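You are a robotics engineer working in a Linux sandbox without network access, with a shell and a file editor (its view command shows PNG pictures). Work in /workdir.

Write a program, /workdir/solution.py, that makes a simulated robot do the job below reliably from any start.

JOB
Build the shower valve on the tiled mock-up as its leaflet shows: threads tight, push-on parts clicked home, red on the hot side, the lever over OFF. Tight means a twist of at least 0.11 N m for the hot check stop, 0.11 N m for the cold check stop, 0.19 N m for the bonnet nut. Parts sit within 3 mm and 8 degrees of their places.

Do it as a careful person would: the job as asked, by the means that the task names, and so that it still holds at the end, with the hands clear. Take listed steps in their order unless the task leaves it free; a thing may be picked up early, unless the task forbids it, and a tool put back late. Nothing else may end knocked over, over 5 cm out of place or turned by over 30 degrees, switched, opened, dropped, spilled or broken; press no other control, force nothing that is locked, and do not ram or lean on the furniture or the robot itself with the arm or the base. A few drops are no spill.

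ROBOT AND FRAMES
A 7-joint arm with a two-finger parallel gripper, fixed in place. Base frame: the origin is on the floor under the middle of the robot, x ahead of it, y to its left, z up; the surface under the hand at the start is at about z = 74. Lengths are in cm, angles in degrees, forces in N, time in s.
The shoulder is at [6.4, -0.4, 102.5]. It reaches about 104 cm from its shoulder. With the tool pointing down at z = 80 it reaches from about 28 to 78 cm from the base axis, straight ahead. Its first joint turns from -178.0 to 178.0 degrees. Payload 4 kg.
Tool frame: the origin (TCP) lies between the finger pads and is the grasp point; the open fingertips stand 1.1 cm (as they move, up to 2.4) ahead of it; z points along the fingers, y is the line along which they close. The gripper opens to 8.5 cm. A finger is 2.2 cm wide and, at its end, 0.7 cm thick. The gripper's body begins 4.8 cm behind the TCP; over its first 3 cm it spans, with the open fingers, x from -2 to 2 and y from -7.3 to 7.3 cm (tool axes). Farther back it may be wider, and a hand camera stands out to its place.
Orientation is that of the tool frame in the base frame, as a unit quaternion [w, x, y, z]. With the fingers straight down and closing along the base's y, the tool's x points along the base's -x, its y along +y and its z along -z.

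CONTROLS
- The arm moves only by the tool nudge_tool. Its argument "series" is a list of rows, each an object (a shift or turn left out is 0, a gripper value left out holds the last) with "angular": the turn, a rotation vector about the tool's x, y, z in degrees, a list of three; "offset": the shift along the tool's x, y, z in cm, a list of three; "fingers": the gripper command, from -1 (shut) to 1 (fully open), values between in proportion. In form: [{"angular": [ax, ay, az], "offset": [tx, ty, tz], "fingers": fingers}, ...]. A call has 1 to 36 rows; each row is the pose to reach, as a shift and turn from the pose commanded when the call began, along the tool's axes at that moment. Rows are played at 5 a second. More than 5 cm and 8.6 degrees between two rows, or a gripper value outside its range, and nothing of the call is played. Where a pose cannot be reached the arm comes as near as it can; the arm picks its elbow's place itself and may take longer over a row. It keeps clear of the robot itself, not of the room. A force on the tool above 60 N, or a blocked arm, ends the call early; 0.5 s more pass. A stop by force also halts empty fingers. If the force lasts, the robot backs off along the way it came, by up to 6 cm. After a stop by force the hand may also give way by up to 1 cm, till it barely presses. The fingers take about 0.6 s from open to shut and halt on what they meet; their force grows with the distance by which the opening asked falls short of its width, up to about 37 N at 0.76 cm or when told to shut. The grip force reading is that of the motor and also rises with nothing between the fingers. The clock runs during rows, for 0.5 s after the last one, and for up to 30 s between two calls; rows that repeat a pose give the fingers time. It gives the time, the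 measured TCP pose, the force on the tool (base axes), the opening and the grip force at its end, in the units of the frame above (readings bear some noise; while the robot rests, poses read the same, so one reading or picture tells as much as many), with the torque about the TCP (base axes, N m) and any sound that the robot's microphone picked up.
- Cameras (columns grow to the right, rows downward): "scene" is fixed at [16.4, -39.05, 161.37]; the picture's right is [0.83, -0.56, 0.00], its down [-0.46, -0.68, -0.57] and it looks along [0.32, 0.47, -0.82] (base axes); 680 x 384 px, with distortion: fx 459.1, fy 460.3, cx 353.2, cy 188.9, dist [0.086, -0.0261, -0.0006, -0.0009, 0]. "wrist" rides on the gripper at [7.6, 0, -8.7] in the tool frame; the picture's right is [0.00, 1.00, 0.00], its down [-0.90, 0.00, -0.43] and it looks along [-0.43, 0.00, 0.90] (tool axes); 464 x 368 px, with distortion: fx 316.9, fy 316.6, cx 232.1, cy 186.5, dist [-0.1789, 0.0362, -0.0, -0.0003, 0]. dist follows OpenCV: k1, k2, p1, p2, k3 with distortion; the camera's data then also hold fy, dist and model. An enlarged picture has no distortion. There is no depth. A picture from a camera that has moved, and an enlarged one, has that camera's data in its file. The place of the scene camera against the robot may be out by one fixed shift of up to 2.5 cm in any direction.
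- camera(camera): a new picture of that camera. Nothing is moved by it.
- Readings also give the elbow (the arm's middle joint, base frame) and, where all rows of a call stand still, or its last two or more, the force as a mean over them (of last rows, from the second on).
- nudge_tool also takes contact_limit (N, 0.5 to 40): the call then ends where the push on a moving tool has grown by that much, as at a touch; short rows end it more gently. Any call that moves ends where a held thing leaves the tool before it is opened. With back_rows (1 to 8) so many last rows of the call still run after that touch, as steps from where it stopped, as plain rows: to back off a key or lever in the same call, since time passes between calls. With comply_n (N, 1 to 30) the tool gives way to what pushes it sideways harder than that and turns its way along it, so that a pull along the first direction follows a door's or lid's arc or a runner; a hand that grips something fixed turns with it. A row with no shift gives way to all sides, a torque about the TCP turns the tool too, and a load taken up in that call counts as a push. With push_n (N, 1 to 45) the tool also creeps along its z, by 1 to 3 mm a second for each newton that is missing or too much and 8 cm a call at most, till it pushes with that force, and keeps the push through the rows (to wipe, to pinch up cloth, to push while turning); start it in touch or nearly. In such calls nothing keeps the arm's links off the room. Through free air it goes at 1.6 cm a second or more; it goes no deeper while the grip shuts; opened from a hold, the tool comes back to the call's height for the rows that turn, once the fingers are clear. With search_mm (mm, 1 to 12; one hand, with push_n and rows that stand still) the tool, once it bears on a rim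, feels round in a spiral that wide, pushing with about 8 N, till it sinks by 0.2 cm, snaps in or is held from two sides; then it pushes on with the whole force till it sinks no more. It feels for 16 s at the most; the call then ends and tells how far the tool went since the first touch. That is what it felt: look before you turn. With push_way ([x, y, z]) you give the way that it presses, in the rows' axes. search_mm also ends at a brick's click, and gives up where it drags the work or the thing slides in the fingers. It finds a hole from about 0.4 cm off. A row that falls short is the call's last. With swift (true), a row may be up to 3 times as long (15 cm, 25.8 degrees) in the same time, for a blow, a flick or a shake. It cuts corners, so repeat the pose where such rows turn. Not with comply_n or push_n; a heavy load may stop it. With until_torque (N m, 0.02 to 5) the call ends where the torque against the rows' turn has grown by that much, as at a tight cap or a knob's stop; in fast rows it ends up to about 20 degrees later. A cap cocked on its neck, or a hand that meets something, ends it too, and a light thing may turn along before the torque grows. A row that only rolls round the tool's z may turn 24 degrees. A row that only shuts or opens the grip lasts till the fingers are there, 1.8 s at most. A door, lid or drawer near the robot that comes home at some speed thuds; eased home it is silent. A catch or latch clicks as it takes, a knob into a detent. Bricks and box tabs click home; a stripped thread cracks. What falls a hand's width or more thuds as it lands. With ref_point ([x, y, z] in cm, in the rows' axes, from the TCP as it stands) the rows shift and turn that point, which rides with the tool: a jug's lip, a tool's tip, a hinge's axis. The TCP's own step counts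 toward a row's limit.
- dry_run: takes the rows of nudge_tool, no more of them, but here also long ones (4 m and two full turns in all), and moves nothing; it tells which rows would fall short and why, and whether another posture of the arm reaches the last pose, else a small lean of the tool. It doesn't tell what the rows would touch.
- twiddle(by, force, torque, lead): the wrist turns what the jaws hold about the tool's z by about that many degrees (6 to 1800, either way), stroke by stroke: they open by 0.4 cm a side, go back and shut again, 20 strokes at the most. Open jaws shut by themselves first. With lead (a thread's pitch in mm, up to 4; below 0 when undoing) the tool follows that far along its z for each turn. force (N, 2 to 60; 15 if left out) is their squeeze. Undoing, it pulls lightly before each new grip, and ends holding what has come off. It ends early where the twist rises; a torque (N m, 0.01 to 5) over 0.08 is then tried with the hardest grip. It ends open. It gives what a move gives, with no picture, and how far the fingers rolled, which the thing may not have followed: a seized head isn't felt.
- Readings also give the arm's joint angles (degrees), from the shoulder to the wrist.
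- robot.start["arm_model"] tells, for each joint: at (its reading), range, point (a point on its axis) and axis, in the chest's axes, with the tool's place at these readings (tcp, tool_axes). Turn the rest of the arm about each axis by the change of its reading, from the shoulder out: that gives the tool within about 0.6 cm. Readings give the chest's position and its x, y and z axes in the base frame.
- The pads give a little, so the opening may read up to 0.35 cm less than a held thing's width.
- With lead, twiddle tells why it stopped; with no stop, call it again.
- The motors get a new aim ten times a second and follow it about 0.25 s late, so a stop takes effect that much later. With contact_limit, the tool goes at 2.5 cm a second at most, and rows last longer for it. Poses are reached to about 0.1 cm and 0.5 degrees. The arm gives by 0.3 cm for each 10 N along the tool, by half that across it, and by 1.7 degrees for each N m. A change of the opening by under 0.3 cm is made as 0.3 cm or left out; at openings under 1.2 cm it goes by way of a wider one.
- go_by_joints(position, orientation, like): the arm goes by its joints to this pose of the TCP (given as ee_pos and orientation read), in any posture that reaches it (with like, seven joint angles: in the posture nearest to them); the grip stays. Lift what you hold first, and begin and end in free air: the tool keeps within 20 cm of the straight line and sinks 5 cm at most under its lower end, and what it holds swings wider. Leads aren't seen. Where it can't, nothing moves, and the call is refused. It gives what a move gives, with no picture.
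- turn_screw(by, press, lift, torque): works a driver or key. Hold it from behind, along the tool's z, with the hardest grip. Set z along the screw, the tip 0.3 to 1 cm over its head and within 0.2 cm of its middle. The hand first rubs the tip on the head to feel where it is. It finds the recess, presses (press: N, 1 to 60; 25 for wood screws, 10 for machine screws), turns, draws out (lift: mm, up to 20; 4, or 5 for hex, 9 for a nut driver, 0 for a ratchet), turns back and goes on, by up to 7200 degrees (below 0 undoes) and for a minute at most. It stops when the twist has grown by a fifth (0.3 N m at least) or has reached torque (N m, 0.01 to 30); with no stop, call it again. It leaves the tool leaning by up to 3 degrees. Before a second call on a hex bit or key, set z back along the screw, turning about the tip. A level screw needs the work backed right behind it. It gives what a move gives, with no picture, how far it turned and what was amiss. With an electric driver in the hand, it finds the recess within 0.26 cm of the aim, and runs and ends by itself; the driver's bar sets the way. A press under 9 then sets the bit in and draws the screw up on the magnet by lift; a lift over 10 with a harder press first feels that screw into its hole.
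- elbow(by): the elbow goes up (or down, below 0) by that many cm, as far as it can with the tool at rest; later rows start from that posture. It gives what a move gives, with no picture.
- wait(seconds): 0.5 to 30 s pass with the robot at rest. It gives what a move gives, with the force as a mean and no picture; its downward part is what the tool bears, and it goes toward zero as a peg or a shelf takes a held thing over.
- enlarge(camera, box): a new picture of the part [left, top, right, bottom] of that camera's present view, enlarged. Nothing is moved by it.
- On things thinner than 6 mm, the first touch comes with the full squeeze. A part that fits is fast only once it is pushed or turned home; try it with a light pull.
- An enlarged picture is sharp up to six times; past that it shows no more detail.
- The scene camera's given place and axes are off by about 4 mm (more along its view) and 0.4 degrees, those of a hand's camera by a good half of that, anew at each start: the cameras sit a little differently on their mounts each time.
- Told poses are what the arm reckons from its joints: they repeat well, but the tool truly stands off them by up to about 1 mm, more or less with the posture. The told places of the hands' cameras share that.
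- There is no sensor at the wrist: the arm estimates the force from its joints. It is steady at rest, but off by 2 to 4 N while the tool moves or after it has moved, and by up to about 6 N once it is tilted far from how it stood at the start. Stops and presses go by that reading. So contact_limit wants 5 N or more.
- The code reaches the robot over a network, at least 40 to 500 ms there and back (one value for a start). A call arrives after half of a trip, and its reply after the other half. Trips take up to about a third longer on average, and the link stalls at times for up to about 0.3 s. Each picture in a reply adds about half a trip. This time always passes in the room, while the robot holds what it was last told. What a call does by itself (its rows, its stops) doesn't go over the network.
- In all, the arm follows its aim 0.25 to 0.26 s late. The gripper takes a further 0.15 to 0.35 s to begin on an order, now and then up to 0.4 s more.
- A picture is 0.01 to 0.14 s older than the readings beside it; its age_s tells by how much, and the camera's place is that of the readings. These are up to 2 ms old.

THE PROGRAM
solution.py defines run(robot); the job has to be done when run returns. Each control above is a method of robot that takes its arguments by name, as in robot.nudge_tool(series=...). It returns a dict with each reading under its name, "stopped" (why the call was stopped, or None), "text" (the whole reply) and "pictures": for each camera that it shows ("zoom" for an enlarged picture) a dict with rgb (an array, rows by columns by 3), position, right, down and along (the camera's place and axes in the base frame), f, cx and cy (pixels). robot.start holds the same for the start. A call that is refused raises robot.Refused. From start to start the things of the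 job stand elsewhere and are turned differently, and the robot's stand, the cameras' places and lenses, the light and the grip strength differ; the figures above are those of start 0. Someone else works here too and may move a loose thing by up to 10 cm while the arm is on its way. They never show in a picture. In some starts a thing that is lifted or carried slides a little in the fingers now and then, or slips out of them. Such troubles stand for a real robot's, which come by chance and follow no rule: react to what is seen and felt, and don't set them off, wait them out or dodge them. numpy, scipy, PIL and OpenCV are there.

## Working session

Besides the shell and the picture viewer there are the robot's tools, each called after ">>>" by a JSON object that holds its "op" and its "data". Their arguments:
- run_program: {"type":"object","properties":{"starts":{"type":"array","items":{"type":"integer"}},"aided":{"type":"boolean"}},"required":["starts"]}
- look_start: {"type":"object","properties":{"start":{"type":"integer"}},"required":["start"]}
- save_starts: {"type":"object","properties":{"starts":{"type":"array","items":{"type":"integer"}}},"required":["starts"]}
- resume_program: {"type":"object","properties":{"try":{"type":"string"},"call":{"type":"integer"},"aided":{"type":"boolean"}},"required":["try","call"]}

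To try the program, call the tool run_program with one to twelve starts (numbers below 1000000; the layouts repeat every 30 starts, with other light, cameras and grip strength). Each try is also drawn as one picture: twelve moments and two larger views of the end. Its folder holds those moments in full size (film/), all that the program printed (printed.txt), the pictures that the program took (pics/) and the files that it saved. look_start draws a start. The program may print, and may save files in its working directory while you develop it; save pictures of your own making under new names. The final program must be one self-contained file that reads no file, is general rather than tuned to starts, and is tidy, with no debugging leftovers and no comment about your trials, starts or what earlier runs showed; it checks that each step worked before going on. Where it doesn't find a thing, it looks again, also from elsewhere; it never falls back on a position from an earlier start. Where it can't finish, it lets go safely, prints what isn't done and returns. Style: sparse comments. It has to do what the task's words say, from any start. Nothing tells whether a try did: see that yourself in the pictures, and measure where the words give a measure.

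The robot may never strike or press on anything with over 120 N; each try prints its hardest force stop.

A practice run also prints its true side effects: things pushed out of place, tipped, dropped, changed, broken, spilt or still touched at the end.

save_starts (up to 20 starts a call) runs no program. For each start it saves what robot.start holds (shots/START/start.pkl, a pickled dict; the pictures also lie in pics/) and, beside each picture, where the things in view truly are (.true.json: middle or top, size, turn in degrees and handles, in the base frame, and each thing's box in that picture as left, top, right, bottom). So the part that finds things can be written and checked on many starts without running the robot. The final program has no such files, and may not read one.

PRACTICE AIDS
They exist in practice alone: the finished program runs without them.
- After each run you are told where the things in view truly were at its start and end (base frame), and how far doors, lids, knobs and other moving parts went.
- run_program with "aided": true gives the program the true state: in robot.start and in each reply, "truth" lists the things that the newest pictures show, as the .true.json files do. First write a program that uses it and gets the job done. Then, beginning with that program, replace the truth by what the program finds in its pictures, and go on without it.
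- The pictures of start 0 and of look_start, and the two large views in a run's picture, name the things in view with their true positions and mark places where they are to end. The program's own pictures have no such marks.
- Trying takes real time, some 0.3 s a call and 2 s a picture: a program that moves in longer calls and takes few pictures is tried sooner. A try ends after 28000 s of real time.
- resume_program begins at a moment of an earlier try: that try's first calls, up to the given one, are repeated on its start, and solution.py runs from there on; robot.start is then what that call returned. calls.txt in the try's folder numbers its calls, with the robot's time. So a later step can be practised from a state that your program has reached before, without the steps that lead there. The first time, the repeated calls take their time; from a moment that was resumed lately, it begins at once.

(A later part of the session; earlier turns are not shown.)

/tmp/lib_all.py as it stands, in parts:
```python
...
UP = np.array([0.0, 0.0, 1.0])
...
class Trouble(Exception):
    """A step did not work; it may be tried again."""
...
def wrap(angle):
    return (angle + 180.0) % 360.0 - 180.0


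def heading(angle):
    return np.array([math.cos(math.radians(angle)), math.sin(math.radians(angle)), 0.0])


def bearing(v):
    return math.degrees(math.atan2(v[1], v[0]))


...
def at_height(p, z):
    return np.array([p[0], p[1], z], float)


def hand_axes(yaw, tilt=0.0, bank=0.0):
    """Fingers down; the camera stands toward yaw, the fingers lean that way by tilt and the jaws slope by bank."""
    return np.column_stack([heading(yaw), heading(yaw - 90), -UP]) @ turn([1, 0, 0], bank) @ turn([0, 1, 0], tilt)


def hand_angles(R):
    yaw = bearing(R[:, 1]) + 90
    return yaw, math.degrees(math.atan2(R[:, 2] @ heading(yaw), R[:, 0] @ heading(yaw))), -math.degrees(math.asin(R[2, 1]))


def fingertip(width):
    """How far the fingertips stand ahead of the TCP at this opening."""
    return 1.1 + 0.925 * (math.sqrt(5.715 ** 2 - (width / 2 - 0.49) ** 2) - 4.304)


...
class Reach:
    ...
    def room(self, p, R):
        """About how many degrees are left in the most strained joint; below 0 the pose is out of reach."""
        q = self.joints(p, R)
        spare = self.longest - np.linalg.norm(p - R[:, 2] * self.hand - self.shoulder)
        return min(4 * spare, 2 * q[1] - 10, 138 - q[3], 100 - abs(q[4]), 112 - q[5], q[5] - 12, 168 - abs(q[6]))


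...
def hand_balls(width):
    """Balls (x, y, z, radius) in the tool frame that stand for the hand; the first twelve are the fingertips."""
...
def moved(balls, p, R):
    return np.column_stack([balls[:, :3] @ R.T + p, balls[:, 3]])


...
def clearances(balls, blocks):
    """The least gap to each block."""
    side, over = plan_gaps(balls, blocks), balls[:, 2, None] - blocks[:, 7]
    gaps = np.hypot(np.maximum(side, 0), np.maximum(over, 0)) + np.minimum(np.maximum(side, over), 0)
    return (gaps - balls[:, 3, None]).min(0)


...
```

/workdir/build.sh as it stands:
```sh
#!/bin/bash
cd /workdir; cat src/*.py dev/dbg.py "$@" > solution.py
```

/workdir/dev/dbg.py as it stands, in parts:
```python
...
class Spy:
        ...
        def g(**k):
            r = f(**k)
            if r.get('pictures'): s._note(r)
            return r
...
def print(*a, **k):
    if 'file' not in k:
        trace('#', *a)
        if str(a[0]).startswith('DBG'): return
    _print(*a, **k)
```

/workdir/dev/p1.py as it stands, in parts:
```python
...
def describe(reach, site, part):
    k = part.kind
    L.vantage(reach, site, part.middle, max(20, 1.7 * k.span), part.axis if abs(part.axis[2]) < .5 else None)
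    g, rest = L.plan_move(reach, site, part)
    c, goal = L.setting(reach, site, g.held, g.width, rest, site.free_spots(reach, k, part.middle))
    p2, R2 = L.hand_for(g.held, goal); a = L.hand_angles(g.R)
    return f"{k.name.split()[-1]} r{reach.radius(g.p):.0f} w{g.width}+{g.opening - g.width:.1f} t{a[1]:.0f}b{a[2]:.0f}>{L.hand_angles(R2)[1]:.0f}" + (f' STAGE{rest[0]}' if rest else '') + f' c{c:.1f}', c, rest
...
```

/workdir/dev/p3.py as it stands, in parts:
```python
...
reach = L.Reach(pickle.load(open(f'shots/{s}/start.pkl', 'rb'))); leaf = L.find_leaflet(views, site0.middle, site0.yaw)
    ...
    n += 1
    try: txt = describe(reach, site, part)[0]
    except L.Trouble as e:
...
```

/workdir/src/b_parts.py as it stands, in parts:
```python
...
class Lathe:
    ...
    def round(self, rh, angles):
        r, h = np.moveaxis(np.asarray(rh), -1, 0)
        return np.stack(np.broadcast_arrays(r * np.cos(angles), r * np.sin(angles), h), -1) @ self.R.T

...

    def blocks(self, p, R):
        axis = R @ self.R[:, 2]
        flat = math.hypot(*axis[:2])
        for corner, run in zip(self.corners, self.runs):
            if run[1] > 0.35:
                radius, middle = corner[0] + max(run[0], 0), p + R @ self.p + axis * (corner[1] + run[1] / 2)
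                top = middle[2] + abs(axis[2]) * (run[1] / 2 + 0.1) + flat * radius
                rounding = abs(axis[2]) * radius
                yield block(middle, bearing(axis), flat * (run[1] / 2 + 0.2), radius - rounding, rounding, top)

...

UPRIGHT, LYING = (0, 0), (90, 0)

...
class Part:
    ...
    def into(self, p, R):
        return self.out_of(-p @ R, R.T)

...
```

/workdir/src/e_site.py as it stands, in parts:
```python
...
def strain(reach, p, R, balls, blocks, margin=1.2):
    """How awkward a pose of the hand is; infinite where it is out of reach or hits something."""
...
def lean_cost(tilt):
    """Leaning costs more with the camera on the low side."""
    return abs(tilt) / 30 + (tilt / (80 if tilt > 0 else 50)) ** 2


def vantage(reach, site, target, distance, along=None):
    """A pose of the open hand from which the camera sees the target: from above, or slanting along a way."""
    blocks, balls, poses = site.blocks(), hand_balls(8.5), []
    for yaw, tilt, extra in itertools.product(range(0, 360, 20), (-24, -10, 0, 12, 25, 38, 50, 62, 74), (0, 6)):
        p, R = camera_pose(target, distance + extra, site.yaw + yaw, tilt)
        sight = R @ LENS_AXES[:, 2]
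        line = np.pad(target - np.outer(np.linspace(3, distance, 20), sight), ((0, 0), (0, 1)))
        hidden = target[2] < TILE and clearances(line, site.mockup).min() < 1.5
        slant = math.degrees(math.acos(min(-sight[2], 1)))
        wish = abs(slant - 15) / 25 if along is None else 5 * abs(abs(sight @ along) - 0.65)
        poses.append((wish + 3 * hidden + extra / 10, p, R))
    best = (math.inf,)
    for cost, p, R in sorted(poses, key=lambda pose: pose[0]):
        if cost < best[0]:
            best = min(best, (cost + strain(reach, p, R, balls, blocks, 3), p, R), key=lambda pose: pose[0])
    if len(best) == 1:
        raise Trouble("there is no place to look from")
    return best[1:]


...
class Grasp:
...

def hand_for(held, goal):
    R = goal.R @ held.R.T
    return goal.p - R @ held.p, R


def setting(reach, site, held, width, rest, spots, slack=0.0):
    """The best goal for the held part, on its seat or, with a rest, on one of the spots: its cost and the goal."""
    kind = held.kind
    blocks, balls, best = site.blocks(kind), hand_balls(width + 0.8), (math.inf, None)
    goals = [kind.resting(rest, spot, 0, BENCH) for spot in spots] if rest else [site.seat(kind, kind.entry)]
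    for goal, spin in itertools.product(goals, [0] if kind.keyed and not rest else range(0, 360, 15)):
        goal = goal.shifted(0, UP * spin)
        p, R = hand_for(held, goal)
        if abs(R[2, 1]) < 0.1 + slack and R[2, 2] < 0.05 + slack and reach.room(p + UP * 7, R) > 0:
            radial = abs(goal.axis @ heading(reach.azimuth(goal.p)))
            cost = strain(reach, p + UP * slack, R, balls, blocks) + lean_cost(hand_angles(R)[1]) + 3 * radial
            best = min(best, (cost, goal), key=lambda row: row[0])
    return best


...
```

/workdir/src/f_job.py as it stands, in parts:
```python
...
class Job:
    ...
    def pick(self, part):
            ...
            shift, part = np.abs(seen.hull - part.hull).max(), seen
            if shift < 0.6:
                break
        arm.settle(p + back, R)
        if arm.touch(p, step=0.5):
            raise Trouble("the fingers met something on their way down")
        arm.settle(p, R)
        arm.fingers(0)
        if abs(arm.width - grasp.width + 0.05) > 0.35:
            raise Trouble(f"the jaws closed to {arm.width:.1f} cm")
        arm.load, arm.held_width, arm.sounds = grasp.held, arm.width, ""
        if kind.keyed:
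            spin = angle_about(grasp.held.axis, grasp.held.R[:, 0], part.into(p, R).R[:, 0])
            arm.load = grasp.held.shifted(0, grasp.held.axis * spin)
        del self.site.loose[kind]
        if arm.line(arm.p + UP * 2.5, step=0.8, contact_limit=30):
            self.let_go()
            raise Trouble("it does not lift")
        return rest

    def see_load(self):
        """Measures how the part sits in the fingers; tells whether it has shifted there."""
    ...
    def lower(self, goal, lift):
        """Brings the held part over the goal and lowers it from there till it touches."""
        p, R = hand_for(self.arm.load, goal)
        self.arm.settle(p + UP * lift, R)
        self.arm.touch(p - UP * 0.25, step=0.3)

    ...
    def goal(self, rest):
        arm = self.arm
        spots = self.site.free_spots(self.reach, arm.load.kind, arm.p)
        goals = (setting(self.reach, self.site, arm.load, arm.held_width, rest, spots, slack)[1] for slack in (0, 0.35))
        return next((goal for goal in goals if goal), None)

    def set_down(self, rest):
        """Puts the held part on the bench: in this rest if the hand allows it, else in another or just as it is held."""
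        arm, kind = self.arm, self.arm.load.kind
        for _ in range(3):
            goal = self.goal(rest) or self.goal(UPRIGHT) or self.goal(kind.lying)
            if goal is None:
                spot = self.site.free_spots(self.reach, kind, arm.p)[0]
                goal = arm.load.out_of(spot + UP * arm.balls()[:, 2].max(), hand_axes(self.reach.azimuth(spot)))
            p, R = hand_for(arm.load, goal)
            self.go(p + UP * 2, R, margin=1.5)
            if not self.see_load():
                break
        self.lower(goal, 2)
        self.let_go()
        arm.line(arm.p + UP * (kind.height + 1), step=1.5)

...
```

View /workdir/pics/m.png

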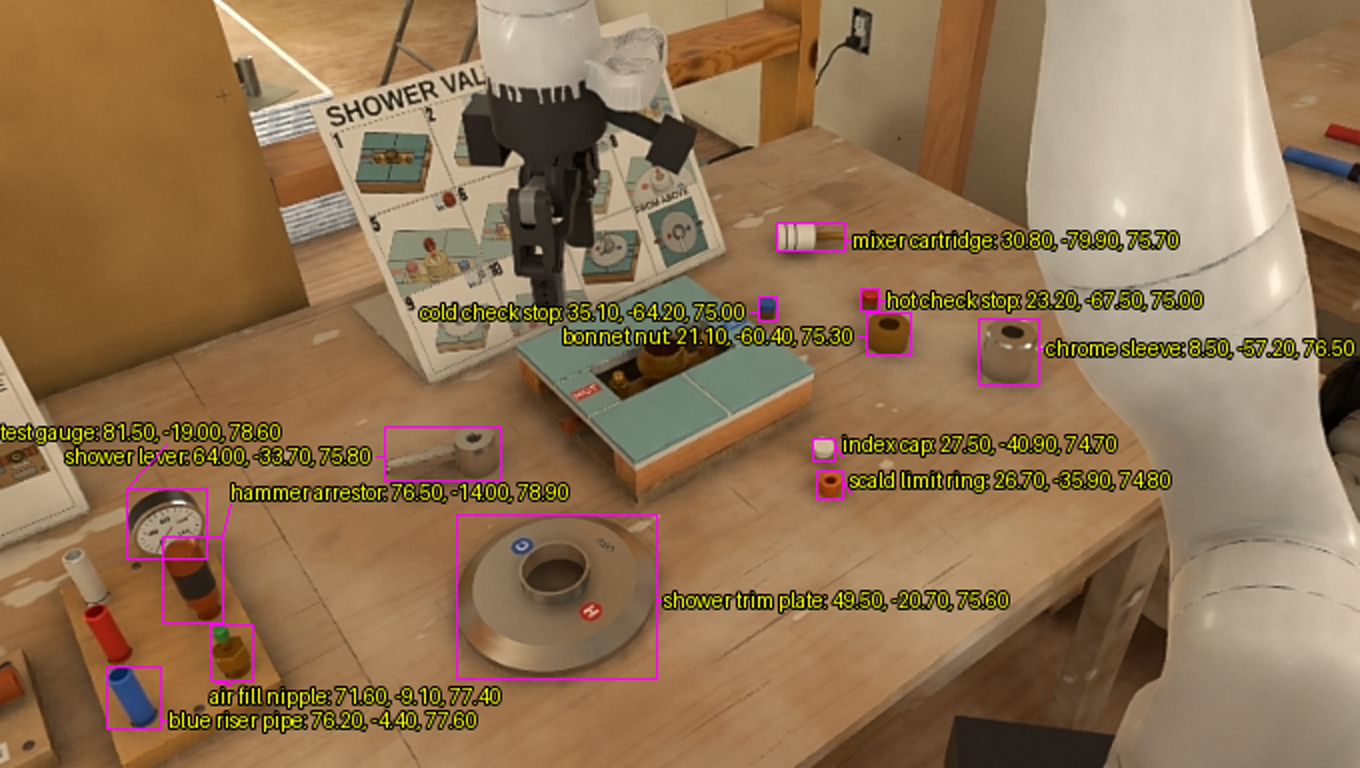

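```bash
cd /workdir && python3 - <<'EOF'
s = open('src/e_site.py').read()
old = s[s.index('def hand_for('):s.index('def setting(')]
new = '''def awkward_grasp(reach, site, part):
    """Any pinch that gets a cornered part out; the jaws may turn it as they close."""
    kind, blocks, best = part.kind, site.blocks(part.kind), (math.inf,)
    skin = np.vstack([body.skin() for body in kind.bodies]) @ part.R.T + part.p
    level, middle = skin[:, 2].min(), skin.mean(0)
    heights = {level + 0.25, max(level + 0.25, middle[2] - 0.5)}
    for yaw, tilt, bank in itertools.product(range(0, 360, 15), (0, 4, -4, 9, -9, 16, -16, 26, -26, 40), (0, 14, -14, 28, -28)):
        R = hand_axes(site.yaw + yaw, tilt, bank)
        for across, height in itertools.product(np.linspace(-1, 1, 11) * (kind.span / 2 + 0.3), heights):
            tip = at_height(middle + across * heading(site.yaw + yaw), height + 1.1 * abs(R[2, 0]) + 2 * abs(R[2, 1]))
            x, y, z = ((skin - tip) @ R).T
            near, firm = y[(abs(x) < 1.3) & (z < 0.2)], y[(abs(x) < 0.85) & (z < -0.15)]
            if len(firm) < 6 or np.ptp(near) > 7.7:
                continue
            width, opening = np.ptp(firm), np.ptp(near) + 0.8
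            cost = 3 * (opening - width) + 2 * abs(across) / kind.span + lean_cost(tilt) + abs(bank) / 10
            p = tip + R @ (0, (near.max() + near.min()) / 2, -fingertip(width))
            if cost < best[0] and reach.room(p + 4 * UP, R) > 0:
                cost += strain(reach, p, R, np.vstack([hand_balls(opening), hand_balls(width)]), blocks)
                grasp = Grasp(p, R, part.into(p, R), width, opening, R @ hand_axes(0, tilt)[2])
                best = min(best, (cost, grasp), key=lambda row: row[0])
    if len(best) == 1:
        raise Trouble("the hand cannot take it where it lies")
    return best[1]


''' + old
s = s.replace(old, new)
s = s.replace('''    if len(best) == 1:
        raise Trouble("the hand cannot take it where it lies")
    return best[1:]
''', '''    return best[1:] or (awkward_grasp(reach, site, part), AS_HELD)
''')
open('src/e_site.py', 'w').write(s)
s = open('src/b_parts.py').read()
s = s.replace('''    def blocks(self, p, R):
        axis = R''', '''    def skin(self):
        angles = np.linspace(0, 2 * np.pi, 24, endpoint=False)
        return np.vstack([self.round(corner + share * run, angles) + self.p for corner, run in zip(self.corners, self.runs)
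                          for share in np.arange(0, 1, 0.25 / np.linalg.norm(run))])

    def blocks(self, p, R):
        axis = R''')
s = s.replace("UPRIGHT, LYING = (0, 0), (90, 0)", 'UPRIGHT, LYING, AS_HELD = (0, 0), (90, 0), "as held"')
open('src/b_parts.py', 'w').write(s)
s = open('src/f_job.py').read()
s = s.replace('''        if abs(arm.width - grasp.width + 0.05) > 0.35:''', '''        if arm.width < 0.5 or rest != AS_HELD and abs(arm.width - grasp.width + 0.05) > 0.35:''')
s = s.replace('''        if kind.keyed:
            spin = angle''', '''        if kind.keyed and rest != AS_HELD:
            spin = angle''')
s = s.replace('''            goal = self.goal(rest) or self.goal(UPRIGHT) or self.goal(kind.lying)
            if goal is None:''', '''            goal = rest != AS_HELD and (self.goal(rest) or self.goal(UPRIGHT) or self.goal(kind.lying))
            if not goal:''')
s = s.replace('''            if not self.see_load():
                break
        self.lower(goal, 2)''', '''            if rest == AS_HELD or not self.see_load():
                break
        self.lower(goal, 2)''')
open('src/f_job.py', 'w').write(s)
s = open('dev/p1.py').read()
s = s.replace("    c, goal =", "    if rest == L.AS_HELD: return f'{k.name} AWKWARD w{g.width:.1f}+{g.opening - g.width:.1f} {np.round(L.hand_angles(g.R))} {g.held.middle} gap {L.clearances(L.moved(L.hand_balls(g.opening), g.p, g.R), site.blocks(k)).min():.2f}', 9, rest\n    c, goal =")
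open('dev/p1.py', 'w').write(s)
s = open('dev/p3.py').read()
s = s.replace("try: txt = describe(reach, site, part)[0]", "try:\n        t0 = time.time(); txt = describe(reach, site, part)[0]\n        if 'AWK' in txt: print(txt, rest, 'side', side, 'gap', gap, 'axis', round(L.wrap(L.bearing(part.axis) - L.bearing(n_))), round(time.time() - t0), 's', flush=True)")
open('dev/p3.py', 'w').write(s)
EOF
python3 dev/p1.py 019_start3 | grep -v DBG
timeout 500 python3 dev/p3.py 019_start3 1 70 | grep -v DBG > /tmp/a.txt & timeout 500 python3 dev/p3.py 019_start0 2 70 | grep -v DBG > /tmp/b.txt; wait; cat /tmp/a.txt /tmp/b.txt
```

```text
3 cartridge r83 w3.5+1.5 t-16b22>74 c3.5; handle spline AWKWARD w1.8+0.8 [-45.   4. -14.] [-1.54 -0.    2.2 ] gap 0.33; lever r65 w4.0+1.5 t0b-0>0 c0.0; cap r46 w2.2+1.5 t0b-0>0 c1.8 22
cold check stop AWKWARD w2.8+0.8 [45. -9. -0.] [-0.5  -0.02  1.77] gap 0.66 (90, 0) side 1 gap 0.0 axis 49 6 s
scald limit ring AWKWARD w2.6+0.8 [240.   9.  -0.] [ 0.37 -0.    2.08] gap 0.51 (90, 0) side 1 gap 0.5 axis -31 8 s
handle spline AWKWARD w1.3+1.3 [-45.   9.  -0.] [-1.59  0.01  1.46] gap 0.32 (180, 0) side 0 gap 0.5 axis -13 7 s
chrome sleeve AWKWARD w5.2+0.8 [-45.  16.  -0.] [-1.33  0.    0.96] gap 1.19 (180, 0) side 0 gap 0.5 axis 114 3 s
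index cap AWKWARD w2.2+0.8 [-45.   9.  -0.] [-0.88  0.    1.9 ] gap 0.76 (180, 0) side 0 gap 1.5 axis 7 1 s
scald limit ring AWKWARD w2.5+0.8 [-60.   4.  -0.] [ 0.03 -0.    1.94] gap 0.43 (90, 0) side 2 gap 0.0 axis 107 5 s
index cap AWKWARD w1.6+1.1 [225.  -4.  14.] [-0.94 -0.23  2.52] gap 0.37 (180, 0) side 3 gap 0.0 axis 13 3 s
handle spline AWKWARD w1.1+1.4 [-45.   9.  -0.] [-1.68 -0.01  1.98] gap 0.33 (0, 0) side 0 gap 0.5 axis 45 7 s
lever AWKWARD w1.3+0.8 [30.  0. -0.] [-4.73  1.25  0.57] gap 4.18 (90, -80) side 1 gap 0.5 axis 78 5 s
index cap AWKWARD w2.3+0.8 [255.   9.  -0.] [-0.49 -0.07  1.61] gap 0.76 (90, 0) side 3 gap 0.0 axis -137 6 s
cold check stop AWKWARD w1.5+1.3 [15. 26. -0.] [ 1.38 -0.01  2.77] gap 0.31 (180, 0) side 3 gap 0.0 axis -73 11 s
scald limit ring AWKWARD w2.2+0.9 [-45.   4.  -0.] [1.35 0.08 1.75] gap 0.67 (90, 0) side 2 gap 0.0 axis 167 5 s
handle spline AWKWARD w1.7+0.9 [240.  -4.  -0.] [-1.08 -0.    1.69] gap 0.45 (180, 0) side 3 gap 1.5 axis 105 6 s
lever AWKWARD w1.3+0.8 [255.   0.  -0.] [-4.74  1.2   0.58] gap 1.82 (90, -80) side 3 gap 0.5 axis 122 6 s
index cap AWKWARD w1.6+1.1 [-45.   4. -14.] [0.94 0.17 2.52] gap 0.39 (180, 0) side 2 gap 0.0 axis -52 3 s
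lever AWKWARD w1.4+0.8 [225. -16.  14.] [-4.9  -0.57  2.8 ] gap 0.45 (90, 80) side 2 gap 0.5 axis 7 8 s
index cap AWKWARD w2.2+0.8 [-30.   9.  -0.] [-0.26  0.    2.  ] gap 0.94 (180, 0) side 0 gap 1.5 axis -42 1 s
index cap AWKWARD w1.1+1.3 [-45.   4. -14.] [-1.56  0.03  2.02] gap 0.14 (90, 0) side 0 gap 0.0 axis 45 9 s
cold check stop AWKWARD w2.1+0.8 [-45.   9.  -0.] [-1.62 -0.07  1.48] gap 0.13 (90, 0) side 0 gap 0.0 axis -97 6 s
hot check stop AWKWARD w2.0+1.0 [-45.   4.  -0.] [1.07 0.   2.12] gap 0.45 (0, 0) side 2 gap 0.0 axis -135 12 s
lever AWKWARD w1.3+0.8 [-75.   0.  -0.] [4.73 1.23 0.57] gap 2.91 (90, 80) side 2 gap 0.5 axis -123 11 s
52 0
index cap AWKWARD w1.3+1.5 [75.  9. -0.] [1.6  0.   2.32] gap 0.28 (180, 0) side 3 gap 0.5 axis 157 6 s
handle spline AWKWARD w2.7+0.8 [90. -9. -0.] [-0.64  0.05  1.96] gap 0.69 (90, 0) side 1 gap 0.0 axis -132 6 s
hot check stop AWKWARD w2.1+0.8 [-0.  4. -0.] [ 0.74 -0.    1.92] gap 0.09 (180, 0) side 2 gap 0.0 axis -102 7 s
index cap AWKWARD w1.3+1.5 [-60.  16.  -0.] [ 1.56 -0.02  2.64] gap 0.35 (0, 0) side 1 gap 0.0 axis -90 13 s
lever AWKWARD w4.0+0.8 [-0.  4. -0.] [-0.93  0.03  0.39] gap 1.16 (90, -80) side 0 gap 0.5 axis -178 5 s
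chrome sleeve AWKWARD w5.2+0.8 [-0. -4. -0.] [ 0.72 -0.    1.09] gap 1.20 (180, 0) side 2 gap 0.0 axis 20 4 s
handle spline AWKWARD w1.7+0.9 [-0.  4. -0.] [ 1.05 -0.    2.21] gap 0.27 (0, 0) side 2 gap 0.0 axis -180 7 s
handle spline AWKWARD w0.5+1.8 [-45. -26.  28.] [-1.04  0.23  3.41] gap 0.16 (0, 0) side 3 gap 0.0 axis 90 14 s
hot check stop AWKWARD w1.5+1.3 [-60.  16.  -0.] [ 1.38 -0.01  2.68] gap 0.68 (0, 0) side 1 gap 0.5 axis -90 14 s
index cap AWKWARD w2.2+0.8 [-0. -4. -0.] [-0.97  0.    2.01] gap 0.38 (180, 0) side 0 gap 0.0 axis -159 2 s
cold check stop AWKWARD w2.2+1.1 [-0.  4. -0.] [-1.33 -0.11  1.86] gap 0.36 (90, 0) side 0 gap 0.0 axis -118 6 s
index cap AWKWARD w2.2+0.8 [-0.  0. -0.] [0.31 0.   1.87] gap 0.90 (180, 0) side 2 gap 1.5 axis 170 1 s
hot check stop AWKWARD w2.0+0.9 [-0.  0. -0.] [-1.05  0.    1.8 ] gap 0.11 (180, 0) side 0 gap 0.0 axis -116 5 s
cold check stop AWKWARD w0.9+2.0 [-60.  -4.  28.] [-1.72  0.2   2.9 ] gap 0.39 (180, 0) side 3 gap 0.0 axis -168 17 s
index cap AWKWARD w2.2+0.8 [-75.   0.  -0.] [-0.   -0.    1.87] gap 1.41 (180, 0) side 3 gap 1.5 axis 178 2 s
bonnet nut AWKWARD w1.8+1.9 [45.  0. -0.] [ 3.   -0.03  1.59] gap 0.86 (180, 0) side 2 gap 0.5 axis 158 9 s
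59 0
```

```bash
cd /workdir && python3 - <<'EOF'
s = open('src/e_site.py').read()
s = s.replace("near, firm = y[(abs(x) < 1.3) & (z < 0.2)], y[(abs(x) < 0.85) & (z < -0.15)]", "near, firm = y[(abs(x) < 1.3) & (z < 0.2)], y[(abs(x) < 1) & (z < -0.15)]")
s = s.replace("cost = 3 * (opening - width) + 2 * abs(across) / kind.span + lean_cost(tilt) + abs(bank) / 10", "cost = 20 * np.ptp(y[abs(x) < 2.5]) / width + 3 * abs(across) / kind.span + lean_cost(tilt) + abs(bank) / 10")
s = s.replace("width, opening = np.ptp(firm), np.ptp(near) + 0.8", "width, opening = np.ptp(firm) + 0.01, np.ptp(near) + 0.8")
open('src/e_site.py', 'w').write(s)
EOF
python3 dev/p1.py 019_start3 | grep -v DBG
timeout 500 python3 dev/p3.py 019_start3 1 40 | grep -v DBG > /tmp/a.txt & timeout 500 python3 dev/p3.py 019_start0 2 45 | grep -v DBG > /tmp/b.txt; wait; cat /tmp/a.txt /tmp/b.txt | cut -c1-110; ./build.sh
```

```text
3 cartridge r83 w3.5+1.5 t-16b22>74 c3.5; handle spline AWKWARD w1.8+0.8 [-45.   4. -14.] [-1.54 -0.    2.2 ] gap 0.33; lever r65 w4.0+1.5 t0b-0>0 c0.0; cap r46 w2.2+1.5 t0b-0>0 c1.8 15
cold check stop AWKWARD w2.9+0.8 [45. -9. -0.] [-0.5  -0.02  1.77] gap 0.66 (90, 0) side 1 gap 0.0 axis 49 8 s
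scald limit ring AWKWARD w2.6+0.8 [240.   9.  -0.] [0.37 0.   2.08] gap 0.51 (90, 0) side 1 gap 0.5 axis -31 8
handle spline AWKWARD w1.4+1.1 [-45.   9.  -0.] [-1.59  0.01  1.46] gap 0.32 (180, 0) side 0 gap 0.5 axis -13 
chrome sleeve AWKWARD w5.2+0.8 [-45.  16.  -0.] [-0.57 -0.    1.18] gap 0.67 (180, 0) side 0 gap 0.5 axis 114 
index cap AWKWARD w2.2+0.8 [-45.   9.  -0.] [-0.57  0.    1.95] gap 0.44 (180, 0) side 0 gap 1.5 axis 7 1 s
scald limit ring AWKWARD w2.5+0.8 [-60.   4.  -0.] [ 0.03 -0.    1.94] gap 0.43 (90, 0) side 2 gap 0.0 axis 10
index cap AWKWARD w2.0+1.0 [225.   0.  -0.] [-1.26 -0.    1.88] gap 0.33 (180, 0) side 3 gap 0.0 axis 13 2 s
handle spline AWKWARD w1.4+1.1 [-45.   9.  -0.] [-1.59  0.02  1.46] gap 0.33 (0, 0) side 0 gap 0.5 axis 45 9 s
lever AWKWARD w3.7+0.8 [30.  0. -0.] [-1.17  0.04  0.43] gap 0.99 (90, -80) side 1 gap 0.5 axis 78 6 s
index cap AWKWARD w2.3+0.8 [255.   9.  -0.] [-0.49 -0.07  1.61] gap 0.76 (90, 0) side 3 gap 0.0 axis -137 6 s
cold check stop AWKWARD w1.8+1.0 [15. 16. -0.] [ 1.47 -0.01  2.34] gap 0.17 (180, 0) side 3 gap 0.0 axis -73 1
scald limit ring AWKWARD w2.4+0.8 [-45.   9.  -0.] [0.37 0.   2.09] gap 0.14 (90, 0) side 2 gap 0.0 axis 167 9
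handle spline AWKWARD w1.7+0.9 [240.  -4.  -0.] [-1.08 -0.    1.69] gap 0.45 (180, 0) side 3 gap 1.5 axis 105 
26 0
index cap AWKWARD w1.8+1.1 [75.  4. -0.] [1.6  0.   2.08] gap 0.26 (180, 0) side 3 gap 0.5 axis 157 4 s
handle spline AWKWARD w2.8+0.8 [90. -9. -0.] [-0.64  0.05  1.96] gap 0.69 (90, 0) side 1 gap 0.0 axis -132 9 s
hot check stop AWKWARD w2.1+0.8 [-0.  4. -0.] [0.74 0.   1.92] gap 0.09 (180, 0) side 2 gap 0.0 axis -102 9 s
index cap AWKWARD w1.8+1.1 [-60.   4. -14.] [ 1.56 -0.1   2.58] gap 0.27 (0, 0) side 1 gap 0.0 axis -90 17 s
lever AWKWARD w4.0+0.8 [-0.  9. -0.] [-2.54  0.06  0.14] gap 1.73 (90, -80) side 0 gap 0.5 axis -178 6 s
chrome sleeve AWKWARD w5.2+0.8 [-0. -4. -0.] [ 0.72 -0.    1.08] gap 1.19 (180, 0) side 2 gap 0.0 axis 20 5 s
handle spline AWKWARD w1.8+0.8 [-0.  9. -0.] [ 0.7  -0.    2.34] gap 0.39 (0, 0) side 2 gap 0.0 axis -180 9 s
handle spline AWKWARD w1.1+1.5 [-60.  -4.  14.] [-1.74 -0.01  2.24] gap 0.23 (0, 0) side 3 gap 0.0 axis 90 21 
hot check stop AWKWARD w2.0+0.9 [-60.  16.  -0.] [1.04 0.   2.57] gap 0.37 (0, 0) side 1 gap 0.5 axis -90 10 s
index cap AWKWARD w2.2+0.8 [-0. -4. -0.] [-0.97  0.    2.01] gap 0.38 (180, 0) side 0 gap 0.0 axis -159 2 s
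cold check stop AWKWARD w2.9+0.8 [ 15.   4. -14.] [-0.62  0.02  2.03] gap 0.24 (90, 0) side 0 gap 0.0 axis -11
index cap AWKWARD w2.2+0.8 [-0.  0. -0.] [0.   0.   1.87] gap 0.58 (180, 0) side 2 gap 1.5 axis 170 1 s
39 0
```

>>> {"op": "run_program", "data": {"starts": [2,3,4,5,6,7,8,9], "aided": true}}

```text
start 2: the program ran to its end; ended at 1093 s after 465 calls; force stops 0; side effects: none; picture: runs/021_start2/film.png
truly, at the start (base frame, cm): scald limit ring middle [73.9, -13.9, 74.8], turned -155.0 degrees; chrome sleeve middle [69.7, -23.6, 76.5], turned 113.0 degrees; shower trim plate middle [51.1, 21.9, 75.6], turned -173.0 degrees; hot check stop middle [44.8, -20.9, 75.0], turned 120.0 degrees; cold check stop middle [68.3, -11.1, 75.0], turned 155.0 degrees; mixer cartridge middle [57.8, -21.1, 75.7], turned 157.0 degrees; bonnet nut middle [47.3, 2.1, 75.3], turned -106.0 degrees; handle spline middle [53.4, -10.3, 74.9], turned -148.0 degrees; shower lever middle [82.8, 32.8, 75.8], turned -155.0 degrees; index cap middle [79.1, -36.2, 74.7], turned 137.0 degrees
truly, at the end (base frame, cm): chrome sleeve middle [65.1, 3.0, 82.1], turned 178.0 degrees; shower trim plate middle [65.2, 3.0, 81.4], turned -91.0 degrees; shower lever middle [61.8, 3.0, 86.6], turned -90.0 degrees; index cap middle [65.0, 3.0, 88.6], turned -162.0 degrees
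cold check stop: it is not where it was
The valve is built.

start 3: the program ran to its end; ended at 1003 s after 446 calls; force stops 0; side effects: none; picture: runs/021_start3/film.png
truly, at the start (base frame, cm): scald limit ring middle [26.7, -35.9, 74.8], turned 121.0 degrees; chrome sleeve middle [8.5, -57.2, 76.5], turned 59.0 degrees; shower trim plate middle [49.5, -20.7, 75.6], turned -39.0 degrees; hot check stop middle [23.2, -67.5, 75.0], turned 13.0 degrees; cold check stop middle [35.1, -64.2, 75.0], turned 131.0 degrees; mixer cartridge middle [30.8, -79.9, 75.7], turned -171.0 degrees; bonnet nut middle [21.1, -60.4, 75.3], turned -91.0 degrees; shower lever middle [64.0, -33.7, 75.8], turned 119.0 degrees; index cap middle [27.5, -40.9, 74.7], turned -145.0 degrees; hammer arrestor middle [76.5, -14.0, 78.9], turned -135.0 degrees; air fill nipple middle [71.6, -9.1, 77.4], turned -135.0 degrees; test gauge middle [81.5, -19.0, 78.6], turned -135.0 degrees; blue riser pipe middle [76.2, -4.4, 77.6], turned -135.0 degrees
truly, at the end (base frame, cm): chrome sleeve middle [44.6, -47.4, 82.1], turned 59.0 degrees; shower trim plate middle [44.7, -47.5, 81.4], turned -135.0 degrees; shower lever middle [42.2, -45.1, 86.6], turned -135.0 degrees; index cap middle [44.6, -47.4, 88.6], turned -129.0 degrees
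The valve is built.

start 4: the program ran to its end; ended at 1520 s after 660 calls; force stops 0; side effects: none; picture: runs/021_start4/film.png
truly, at the start (base frame, cm): scald limit ring middle [71.4, -8.3, 74.8], turned 132.0 degrees; chrome sleeve middle [54.2, -20.7, 76.5], turned -128.0 degrees; shower trim plate middle [57.0, 27.5, 75.6], turned 43.0 degrees; hot check stop middle [46.7, -17.8, 75.0], turned 144.0 degrees; cold check stop middle [65.5, -13.4, 75.0], turned 12.0 degrees; mixer cartridge middle [52.9, -10.9, 75.7], turned -175.0 degrees; bonnet nut middle [63.1, -27.6, 75.3], turned 147.0 degrees; handle spline middle [46.6, -3.4, 74.9], turned 174.0 degrees; shower lever middle [77.5, 25.6, 75.8], turned -134.0 degrees; index cap middle [46.1, -22.8, 74.7], turned 85.0 degrees; blue pex stub middle [31.7, -64.8, 88.8], turned -175.0 degrees
truly, at the end (base frame, cm): chrome sleeve middle [60.1, 7.9, 82.1], turned -22.0 degrees; shower trim plate middle [60.1, 7.9, 81.4], turned -90.0 degrees; shower lever middle [56.8, 8.0, 86.6], turned -90.0 degrees; index cap middle [60.0, 8.0, 88.6], turned 40.0 degrees
chrome sleeve: the part slipped out of the fingers
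lever: the part slipped out of the fingers
index cap: the part slipped out of the fingers
index cap: it is not where it was
index cap: it is not where it was
index cap: it is not where it was
index cap: it is not where it was
index cap: it is not where it was
index cap: it is not where it was
The valve is built.

start 5: the program ran to its end; ended at 1082 s after 486 calls; force stops 0; side effects: none; picture: runs/021_start5/film.png
truly, at the start (base frame, cm): scald limit ring middle [52.1, -20.7, 74.8], turned -89.0 degrees; chrome sleeve middle [45.4, -11.4, 76.5], turned -36.0 degrees; shower trim plate middle [46.3, 18.8, 75.6], turned 108.0 degrees; hot check stop middle [60.2, -20.6, 75.0], turned -118.0 degrees; cold check stop middle [56.2, -38.7, 75.0], turned -16.0 degrees; mixer cartridge middle [82.1, -19.7, 75.7], turned -105.0 degrees; bonnet nut middle [71.1, -19.0, 75.3], turned -153.0 degrees; handle spline middle [83.6, -31.9, 74.9], turned -146.0 degrees; shower lever middle [72.3, 19.5, 75.8], turned -166.0 degrees; index cap middle [53.1, -33.3, 74.7], turned -99.0 degrees
truly, at the end (base frame, cm): chrome sleeve middle [65.0, 3.0, 82.1], turned 28.0 degrees; shower trim plate middle [65.1, 3.0, 81.4], turned -90.0 degrees; shower lever middle [61.8, 3.0, 86.6], turned -90.0 degrees; index cap middle [65.0, 3.0, 88.6], turned 4.0 degrees
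index cap: the part slipped out of the fingers
The valve is built.

start 6: the program ran to its end; ended at 1000 s after 408 calls; force stops 0; side effects: none; picture: runs/021_start6/film.png
truly, at the start (base frame, cm): scald limit ring middle [15.8, -52.0, 74.8], turned -86.0 degrees; chrome sleeve middle [39.7, -61.8, 76.5], turned 113.0 degrees; shower trim plate middle [58.4, -17.0, 75.6], turned 70.0 degrees; hot check stop middle [23.9, -67.9, 75.0], turned 166.0 degrees; cold check stop middle [30.0, -51.7, 75.0], turned 44.0 degrees; mixer cartridge middle [30.1, -29.0, 75.7], turned -27.0 degrees; bonnet nut middle [16.7, -43.4, 75.3], turned 53.0 degrees; handle spline middle [21.8, -37.5, 74.9], turned -177.0 degrees; shower lever middle [82.2, -19.1, 75.8], turned 79.0 degrees; index cap middle [32.0, -47.6, 74.7], turned -92.0 degrees; shower valve leaflet middle [71.1, -56.0, 87.3], turned -136.0 degrees
truly, at the end (base frame, cm): chrome sleeve middle [51.6, -40.3, 82.1], turned 158.0 degrees; shower trim plate middle [51.6, -40.3, 81.4], turned -135.0 degrees; shower lever middle [49.4, -38.0, 86.6], turned -135.0 degrees; index cap middle [51.6, -40.3, 88.6], turned -78.0 degrees
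The valve is built.

start 7: the program ran to its end; ended at 853 s after 332 calls; force stops 0; side effects: none; picture: runs/021_start7/film.png
truly, at the start (base frame, cm): scald limit ring middle [34.4, -24.9, 74.8], turned 60.0 degrees; chrome sleeve middle [45.9, -6.9, 76.5], turned 54.0 degrees; shower trim plate middle [43.4, 26.3, 75.6], turned -109.0 degrees; hot check stop middle [72.3, -24.6, 75.0], turned -121.0 degrees; cold check stop middle [73.0, -18.0, 75.0], turned 165.0 degrees; mixer cartridge middle [61.0, -24.1, 75.7], turned 26.0 degrees; bonnet nut middle [47.9, -36.2, 75.3], turned -100.0 degrees; handle spline middle [51.4, -30.3, 74.9], turned 111.0 degrees; shower lever middle [67.6, 20.7, 75.8], turned 18.0 degrees; index cap middle [57.2, -16.8, 74.7], turned 179.0 degrees; hammer arrestor middle [59.0, 44.2, 78.9], turned -90.0 degrees; air fill nipple middle [52.0, 44.2, 77.4], turned -90.0 degrees; test gauge middle [66.0, 44.2, 78.6], turned -90.0 degrees; blue riser pipe middle [52.0, 50.8, 77.6], turned -90.0 degrees; red riser pipe middle [59.0, 50.8, 77.6], turned -90.0 degrees; white riser pipe middle [66.0, 50.8, 77.6], turned -90.0 degrees
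truly, at the end (base frame, cm): chrome sleeve middle [60.1, -2.0, 82.1], turned 9.0 degrees; shower trim plate middle [73.0, 3.0, 79.5], turned -179.0 degrees; cold check stop middle [60.0, -7.5, 80.2], turned 129.0 degrees; mixer cartridge middle [60.0, -2.1, 82.3], turned -106.0 degrees; handle spline middle [51.4, -30.3, 74.9], turned 111.0 degrees; shower lever middle [67.6, 20.7, 75.8], turned 18.0 degrees; index cap middle [57.2, -16.8, 74.7], turned 179.0 degrees
trim plate: the part slipped out of the fingers
Stopped: the trim plate was not found. Not done: trim plate, handle spline, lever, index cap.

start 8: the program ran to its end; ended at 933 s after 327 calls; force stops 0; side effects: none; picture: runs/021_start8/film.png
truly, at the start (base frame, cm): scald limit ring middle [21.1, -59.7, 74.8], turned -95.0 degrees; chrome sleeve middle [34.0, -44.7, 76.5], turned -10.0 degrees; shower trim plate middle [62.0, -10.7, 75.6], turned -100.0 degrees; hot check stop middle [35.8, -71.9, 75.0], turned -34.0 degrees; cold check stop middle [28.3, -60.7, 75.0], turned -88.0 degrees; mixer cartridge middle [40.2, -54.1, 75.7], turned 45.0 degrees; bonnet nut middle [23.8, -39.9, 75.3], turned -9.0 degrees; handle spline middle [52.6, -55.5, 74.9], turned 116.0 degrees; shower lever middle [72.9, -30.0, 75.8], turned -70.0 degrees; index cap middle [35.5, -63.3, 74.7], turned -167.0 degrees
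truly, at the end (base frame, cm): chrome sleeve middle [55.2, -36.7, 82.1], turned 50.0 degrees; shower trim plate middle [65.4, -25.0, 79.3], turned -129.0 degrees; hot check stop middle [59.0, -32.9, 80.2], turned 40.0 degrees; cold check stop middle [51.3, -40.7, 80.2], turned 1.0 degrees; mixer cartridge middle [55.1, -36.8, 82.3], turned -150.0 degrees; handle spline middle [52.6, -55.5, 74.9], turned 116.0 degrees; shower lever middle [73.2, -30.5, 75.8], turned -49.0 degrees; index cap middle [35.5, -63.3, 74.7], turned -167.0 degrees
trim plate: the part slipped out of the fingers
Stopped: the trim plate was not found. Not done: trim plate, handle spline, lever, index cap.

start 9: the program ran to its end; ended at 1008 s after 431 calls; force stops 0; side effects: none; picture: runs/021_start9/film.png
truly, at the start (base frame, cm): scald limit ring middle [47.2, -24.8, 74.8], turned 83.0 degrees; chrome sleeve middle [55.4, -37.6, 76.5], turned 166.0 degrees; shower trim plate middle [52.2, 17.7, 75.6], turned 31.0 degrees; hot check stop middle [73.9, -13.1, 75.0], turned 95.0 degrees; cold check stop middle [77.6, -31.0, 75.0], turned 119.0 degrees; mixer cartridge middle [33.8, -8.6, 75.7], turned -152.0 degrees; bonnet nut middle [62.8, -26.6, 75.3], turned 76.0 degrees; handle spline middle [68.2, -35.7, 74.9], turned 14.0 degrees; shower lever middle [82.5, 26.5, 75.8], turned -48.0 degrees; index cap middle [36.3, -36.7, 74.7], turned 16.0 degrees
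truly, at the end (base frame, cm): chrome sleeve middle [60.0, -2.0, 82.1], turned 159.0 degrees; shower trim plate middle [60.0, -2.0, 81.4], turned -90.0 degrees; shower lever middle [56.8, -2.0, 86.6], turned -91.0 degrees; index cap middle [60.0, -2.0, 88.6], turned 66.0 degrees
The valve is built.
```

```bash
cd /workdir; for s in 7 8; do echo == $s; grep -n "DBG == trim" runs/021_start$s/trace.txt; awk '/DBG == trim/{f=1} f' runs/021_start$s/trace.txt | cut -c1-230 | head -40; done
```

```text
== 7
340:# DBG == trim plate 713.6
# DBG == trim plate 713.6
  716.9 nudge 13  [44.42, 27.18, 94.18] [39.9, 11.8, -0.0] F [2.9, -1.5, 0.6] w 3.04 j [17, 22, -24, 103, 12, 45, -6] 
  718.5 elbow 0 {'by': 30} [44.45, 27.15, 94.17] [39.9, 11.7, 0.0] F [2.8, -1.8, -0.1] w 3.04 j [33, 20, -2, 103, -1, 45, 6] ['out of reach, approached as far as the arm can: row 1']
  720.1 nudge 1  [44.46, 27.15, 94.18] [39.9, 11.8, -0.0] F [2.8, -1.8, 0.0] w 8.53 j [33, 20, -2, 103, -1, 45, 6] 
  view 41 inspect trim plate
* first trim plate 0.74/85.7 at [43.37 26.36 75.65] tip 0 yaw 161 others [(84,0.73,1,0),(-20,0.1,1,0)] | true ([43.4, 26.3, 75.6], -109.0, 0)
  723.5 nudge 11  [41.35, 38.16, 89.89] [100.3, -24.0, -0.2] F [0.5, -0.2, -1.3] w 8.53 j [52, 49, -9, 64, 22, 86, 35] 
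  view 42 inspect trim plate
* inspect trim plate 0.61/134.1 at [43.39 26.34 75.65] tip 0 yaw 162 others [] | true ([43.4, 26.3, 75.6], -109.0, 0)
  728.0 nudge 13  [43.42, 26.33, 80.06] [20.3, -0.1, 0.1] F [1.8, -2.4, 0.5] w 8.53 j [38, 38, 4, 103, -4, 39, -11] 
  729.1 nudge 1  [43.42, 26.34, 80.07] [20.3, -0.1, 0.1] F [1.8, -2.4, 0.5] w 7.31 j [38, 38, 4, 103, -4, 39, -11] 
  view 43 hover trim plate
* hover trim plate 0.72/73.2 at [43.4  26.34 75.65] tip 0 yaw 161 | true ([43.4, 26.3, 75.6], -109.0, 0)
  730.4 nudge 2  [43.42, 26.34, 80.06] [20.3, -0.1, 0.1] F [1.9, -2.5, 0.4] w 7.31 j [38, 38, 4, 103, -4, 39, -11] 
  731.7 nudge 4 {'contact_limit': 7} [43.44, 26.34, 78.04] [20.3, -0.2, 0.2] F [0.7, -1.5, 1.3] w 7.31 j [37, 41, 4, 104, -4, 36, -10] 
  732.7 nudge 2  [43.36, 26.37, 78.06] [19.9, 0.2, -0.0] F [0.2, -1.7, 1.5] w 7.31 j [38, 40, 4, 104, -4, 36, -11] 
  733.7 nudge 2  [43.49, 26.35, 78.17] [19.9, 0.2, -0.0] F [0.4, -2.2, 1.5] w 7.31 j [38, 40, 4, 104, -4, 36, -11] 
  734.6 nudge 2  [43.37, 26.25, 78.08] [19.9, -0.3, 0.2] F [0.8, -1.5, 0.1] w 7.31 j [37, 40, 4, 104, -5, 36, -11] 
  736.3 nudge 1  [43.36, 26.32, 78.09] [19.9, -0.3, 0.2] F [2.5, -2.3, -1.1] w 5.83 j [37, 40, 4, 104, -5, 36, -11] 
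  737.9 nudge 4 {'contact_limit': 30} [43.39, 26.3, 80.61] [19.9, -0.3, 0.2] F [2.3, -2.8, -0.7] w 5.83 j [38, 38, 4, 103, -4, 40, -11] 
  743.2 nudge 22  [60.11, -2.04, 91.52] [38.5, -0.6, 0.1] F [1.2, -1.2, 0.2] w 4.76 j [-2, 38, -1, 77, 1, 66, 40] ['stopped in row 22: the held thing left the tool; the commanded pose is now the measured one']
# trim plate: the part slipped out of the fingers
  744.6 nudge 4  [60.11, -2.04, 95.52] [38.5, -0.4, 0.2] F [1.1, -1.3, -0.7] w 0.0 j [-3, 36, -1, 73, 1, 72, 40] 
  746.7 nudge 8  [57.04, -2.02, 104.96] [-0.1, 25.5, 0.1] F [3.7, -1.9, -0.7] w 0.0 j [1, 11, 5, 99, -4, 44, 6] 
  748.3 nudge 1  [57.05, -2.01, 104.87] [0.1, 25.5, 0.2] F [2.2, -1.9, -1.9] w 8.47 j [1, 11, 5, 99, -4, 44, 6] 
  view 44 search trim plate
  752.1 nudge 4  [65.01, -5.0, 104.81] [0.1, 25.4, 0.2] F [2.5, -0.5, -0.9] w 8.47 j [-3, 22, 5, 84, -7, 49, 11] 
  view 45 search trim plate
  757.5 nudge 12  [36.56, -12.69, 99.63] [80.1, 37.9, 0.1] F [2.5, -1.7, 1.5] w 8.47 j [-85, 32, -54, 101, -10, 75, 116] 
  759.2 elbow 0 {'by': 30} [36.54, -12.63, 99.51] [80.0, 37.9, 0.2] F [3.3, -1.5, 0.9] w 8.47 j [-70, 25, -29, 102, -20, 78, 129] ['out of reach, approached as far as the arm can: row 1']
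  view 46 search trim plate
  765.7 nudge 18  [66.94, 24.08, 104.97] [0.1, 25.5, 0.3] F [3.1, -2.0, -1.2] w 8.47 j [38, 32, 22, 68, -3, 57, -21] 
  view 47 search trim plate
  771.5 nudge 21  [64.98, -32.01, 104.85] [-0.1, 25.7, 0.1] F [2.2, -0.5, 0.1] w 8.47 j [-30, 36, 11, 62, -24, 64, 44] 
  view 48 search trim plate
  775.8 nudge 13  [60.49, 4.9, 103.29] [59.4, 18.7, -0.2] F [2.1, -1.1, 1.4] w 8.53 j [-8, 27, -5, 77, -15, 68, 67] 
  778.8 nudge 12  [38.37, 26.81, 100.97] [120.3, 11.9, -0.0] F [1.0, 0.2, 0.9] w 8.47 j [13, 19, -24, 94, -5, 68, 86] 
  779.6 elbow 0 {'by': 30} [38.37, 26.81, 100.97] [120.2, 12.0, 0.1] F [1.0, 0.2, 0.9] w 8.47 j [13, 19, -24, 94, -5, 68, 86] ['out of reach, approached as far as the arm can: row 1']
  view 49 search trim plate
  783.3 nudge 11  [48.4, -3.18, 103.15] [59.7, 19.3, 0.2] F [1.3, 0.0, -1.7] w 8.47 j [-22, 14, -4, 97, -20, 66, 84] 
== 8
332:# DBG == trim plate 765.2
# DBG == trim plate 765.2
  768.2 nudge 11  [63.17, -10.9, 94.09] [-5.1, 12.1, -0.0] F [-1.5, 0.8, -1.5] w 2.89 j [-21, 35, -16, 81, 10, 54, -2] 
  770.2 nudge 1  [63.18, -10.93, 94.11] [-5.0, 12.1, -0.1] F [-1.5, 0.9, -1.5] w 8.51 j [-21, 35, -16, 81, 10, 54, -1] 
  view 39 inspect trim plate
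* first trim plate 0.81/96.9 at [ 61.89 -10.75  75.65] tip 0 yaw 170 others [(96,0.81,1,0),(-8,0.17,1,0)] | true ([62.0, -10.7, 75.6], -100.0, 0)
  774.5 nudge 13  [64.98, 0.81, 89.83] [75.1, -24.1, 0.3] F [-2.4, 0.6, -0.5] w 8.51 j [3, 55, -22, 54, 37, 89, 51] 
  view 40 inspect trim plate
* inspect trim plate 0.69/160.1 at [ 61.89 -10.79  75.65] tip 0 yaw 170 others [] | true ([62.0, -10.7, 75.6], -100.0, 0)
  779.8 nudge 14  [61.87, -10.88, 80.02] [-10.1, 0.1, 0.0] F [-2.0, 0.4, 0.3] w 8.51 j [-18, 50, -13, 78, 13, 53, -8] 
  781.2 nudge 1  [61.92, -10.84, 80.05] [-10.0, 0.1, 0.0] F [-1.6, 0.3, 0.1] w 7.33 j [-18, 50, -13, 78, 13, 54, -8] 
  view 41 hover trim plate
* hover trim plate 0.76/76.2 at [ 61.89 -10.76  75.65] tip 0 yaw 170 | true ([62.0, -10.7, 75.6], -100.0, 0)
  783.0 nudge 2  [61.92, -10.84, 80.05] [-10.0, 0.1, 0.0] F [-1.6, 0.4, 0.2] w 7.33 j [-18, 50, -13, 78, 13, 54, -8] 
  784.2 nudge 2  [61.93, -10.72, 79.92] [-10.0, 0.1, 0.0] F [-2.0, 0.5, 0.3] w 7.33 j [-18, 50, -13, 78, 13, 53, -8] 
  785.4 nudge 2  [61.83, -10.72, 80.03] [-10.0, -0.4, -0.2] F [-1.5, 0.7, 0.2] w 7.33 j [-18, 50, -13, 77, 13, 54, -8] 
  787.0 nudge 4 {'contact_limit': 7} [61.86, -10.72, 78.13] [-10.0, -0.4, -0.2] F [-1.0, 0.7, 0.3] w 7.33 j [-18, 52, -13, 78, 13, 52, -8] 
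  788.1 nudge 2  [61.9, -10.72, 78.18] [-10.0, -0.4, -0.2] F [-1.0, 0.7, 0.4] w 7.33 j [-18, 52, -13, 78, 13, 52, -8] 
  789.3 nudge 2  [61.86, -10.73, 78.09] [-10.0, 0.1, 0.0] F [-0.4, 0.4, 0.3] w 7.33 j [-18, 52, -13, 78, 13, 51, -8] 
  791.4 nudge 1  [61.86, -10.76, 78.08] [-10.0, 0.1, -0.1] F [-0.5, 0.4, 0.1] w 5.85 j [-18, 52, -13, 78, 13, 51, -8] 
  793.2 nudge 4 {'contact_limit': 30} [61.88, -10.75, 80.69] [-10.0, 0.2, -0.1] F [-1.2, -0.1, -2.0] w 5.85 j [-18, 50, -13, 78, 12, 54, -8] 
  798.2 nudge 20  [60.12, -30.65, 95.05] [-45.2, -0.1, 12.8] F [6.1, 11.8, 5.4] w 0.72 j [-40, 46, -8, 56, -7, 75, -10] ['stopped in row 20: the held thing left the tool; the commanded pose is now the measured one']
# trim plate: the part slipped out of the fingers
  800.3 nudge 1  [60.21, -30.57, 95.0] [-45.5, -0.3, 13.1] F [-0.3, 1.3, -0.9] w 1.67 j [-40, 46, -8, 56, -7, 76, -10] 
  801.9 nudge 4  [59.47, -31.58, 98.15] [-45.9, -0.2, 10.9] F [-1.6, 0.8, -0.8] w 1.67 j [-39, 45, -7, 52, -6, 81, -11] 
  802.9 nudge 1  [59.43, -31.59, 99.07] [-45.9, -0.2, 10.9] F [-1.4, 0.6, -1.0] w 1.67 j [-39, 45, -7, 50, -6, 83, -11] 
  804.9 nudge 6  [57.93, -28.44, 104.93] [-44.8, 25.5, 0.3] F [-1.0, 0.4, -2.9] w 1.67 j [-24, 23, 0, 83, 11, 51, -25] 
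  806.8 nudge 1  [57.95, -28.45, 104.88] [-44.8, 25.4, 0.2] F [-1.3, 0.5, -2.9] w 8.51 j [-24, 23, 0, 83, 11, 51, -25] 
  view 42 search trim plate
  812.6 nudge 6  [56.44, -42.46, 104.77] [-44.7, 25.3, 0.4] F [-2.1, -0.7, -2.1] w 8.51 j [-40, 31, -1, 69, 4, 54, -7] 
  view 43 search trim plate
  819.2 nudge 11  [78.3, -23.26, 104.9] [-44.8, 25.4, 0.2] F [-1.4, 0.9, -1.4] w 8.51 j [-12, 52, 5, 30, 9, 77, -32] 
  view 44 search trim plate
  view 45 zoom trim plate
* sight trim plate 0.39/24.4 at [ 64.6  -25.16  75.65] tip 0 yaw 141 | true ([65.4, -25.0, 79.3], -129.0, 27)
  824.0 nudge 8  [65.67, -25.63, 94.18] [-24.8, 12.0, 0.4] F [-1.4, 0.3, -1.9] w 8.51 j [-27, 43, -7, 64, 6, 61, -5] 
  view 46 inspect trim plate
* first trim plate 0.27/6.8 at [ 64.38 -24.76  75.65] tip 0 yaw 135 others [(5,0.26,1,0),(-20,0.05,1,0)] | true ([65.4, -25.0, 79.3], -129.0, 27)
  829.0 nudge 16  [67.45, -13.17, 89.89] [75.0, -24.0, -0.0] F [-1.7, 0.1, -0.4] w 8.51 j [-6, 56, -13, 50, 34, 84, 66] 
  view 47 inspect trim plate
* inspect trim plate 0.20/-6.4 at [ 64.8  -24.9   77.74] tip 24 yaw 133 others [(-31,0.12,1,0)] | true ([65.4, -25.0, 79.3], -129.0, 27)
```

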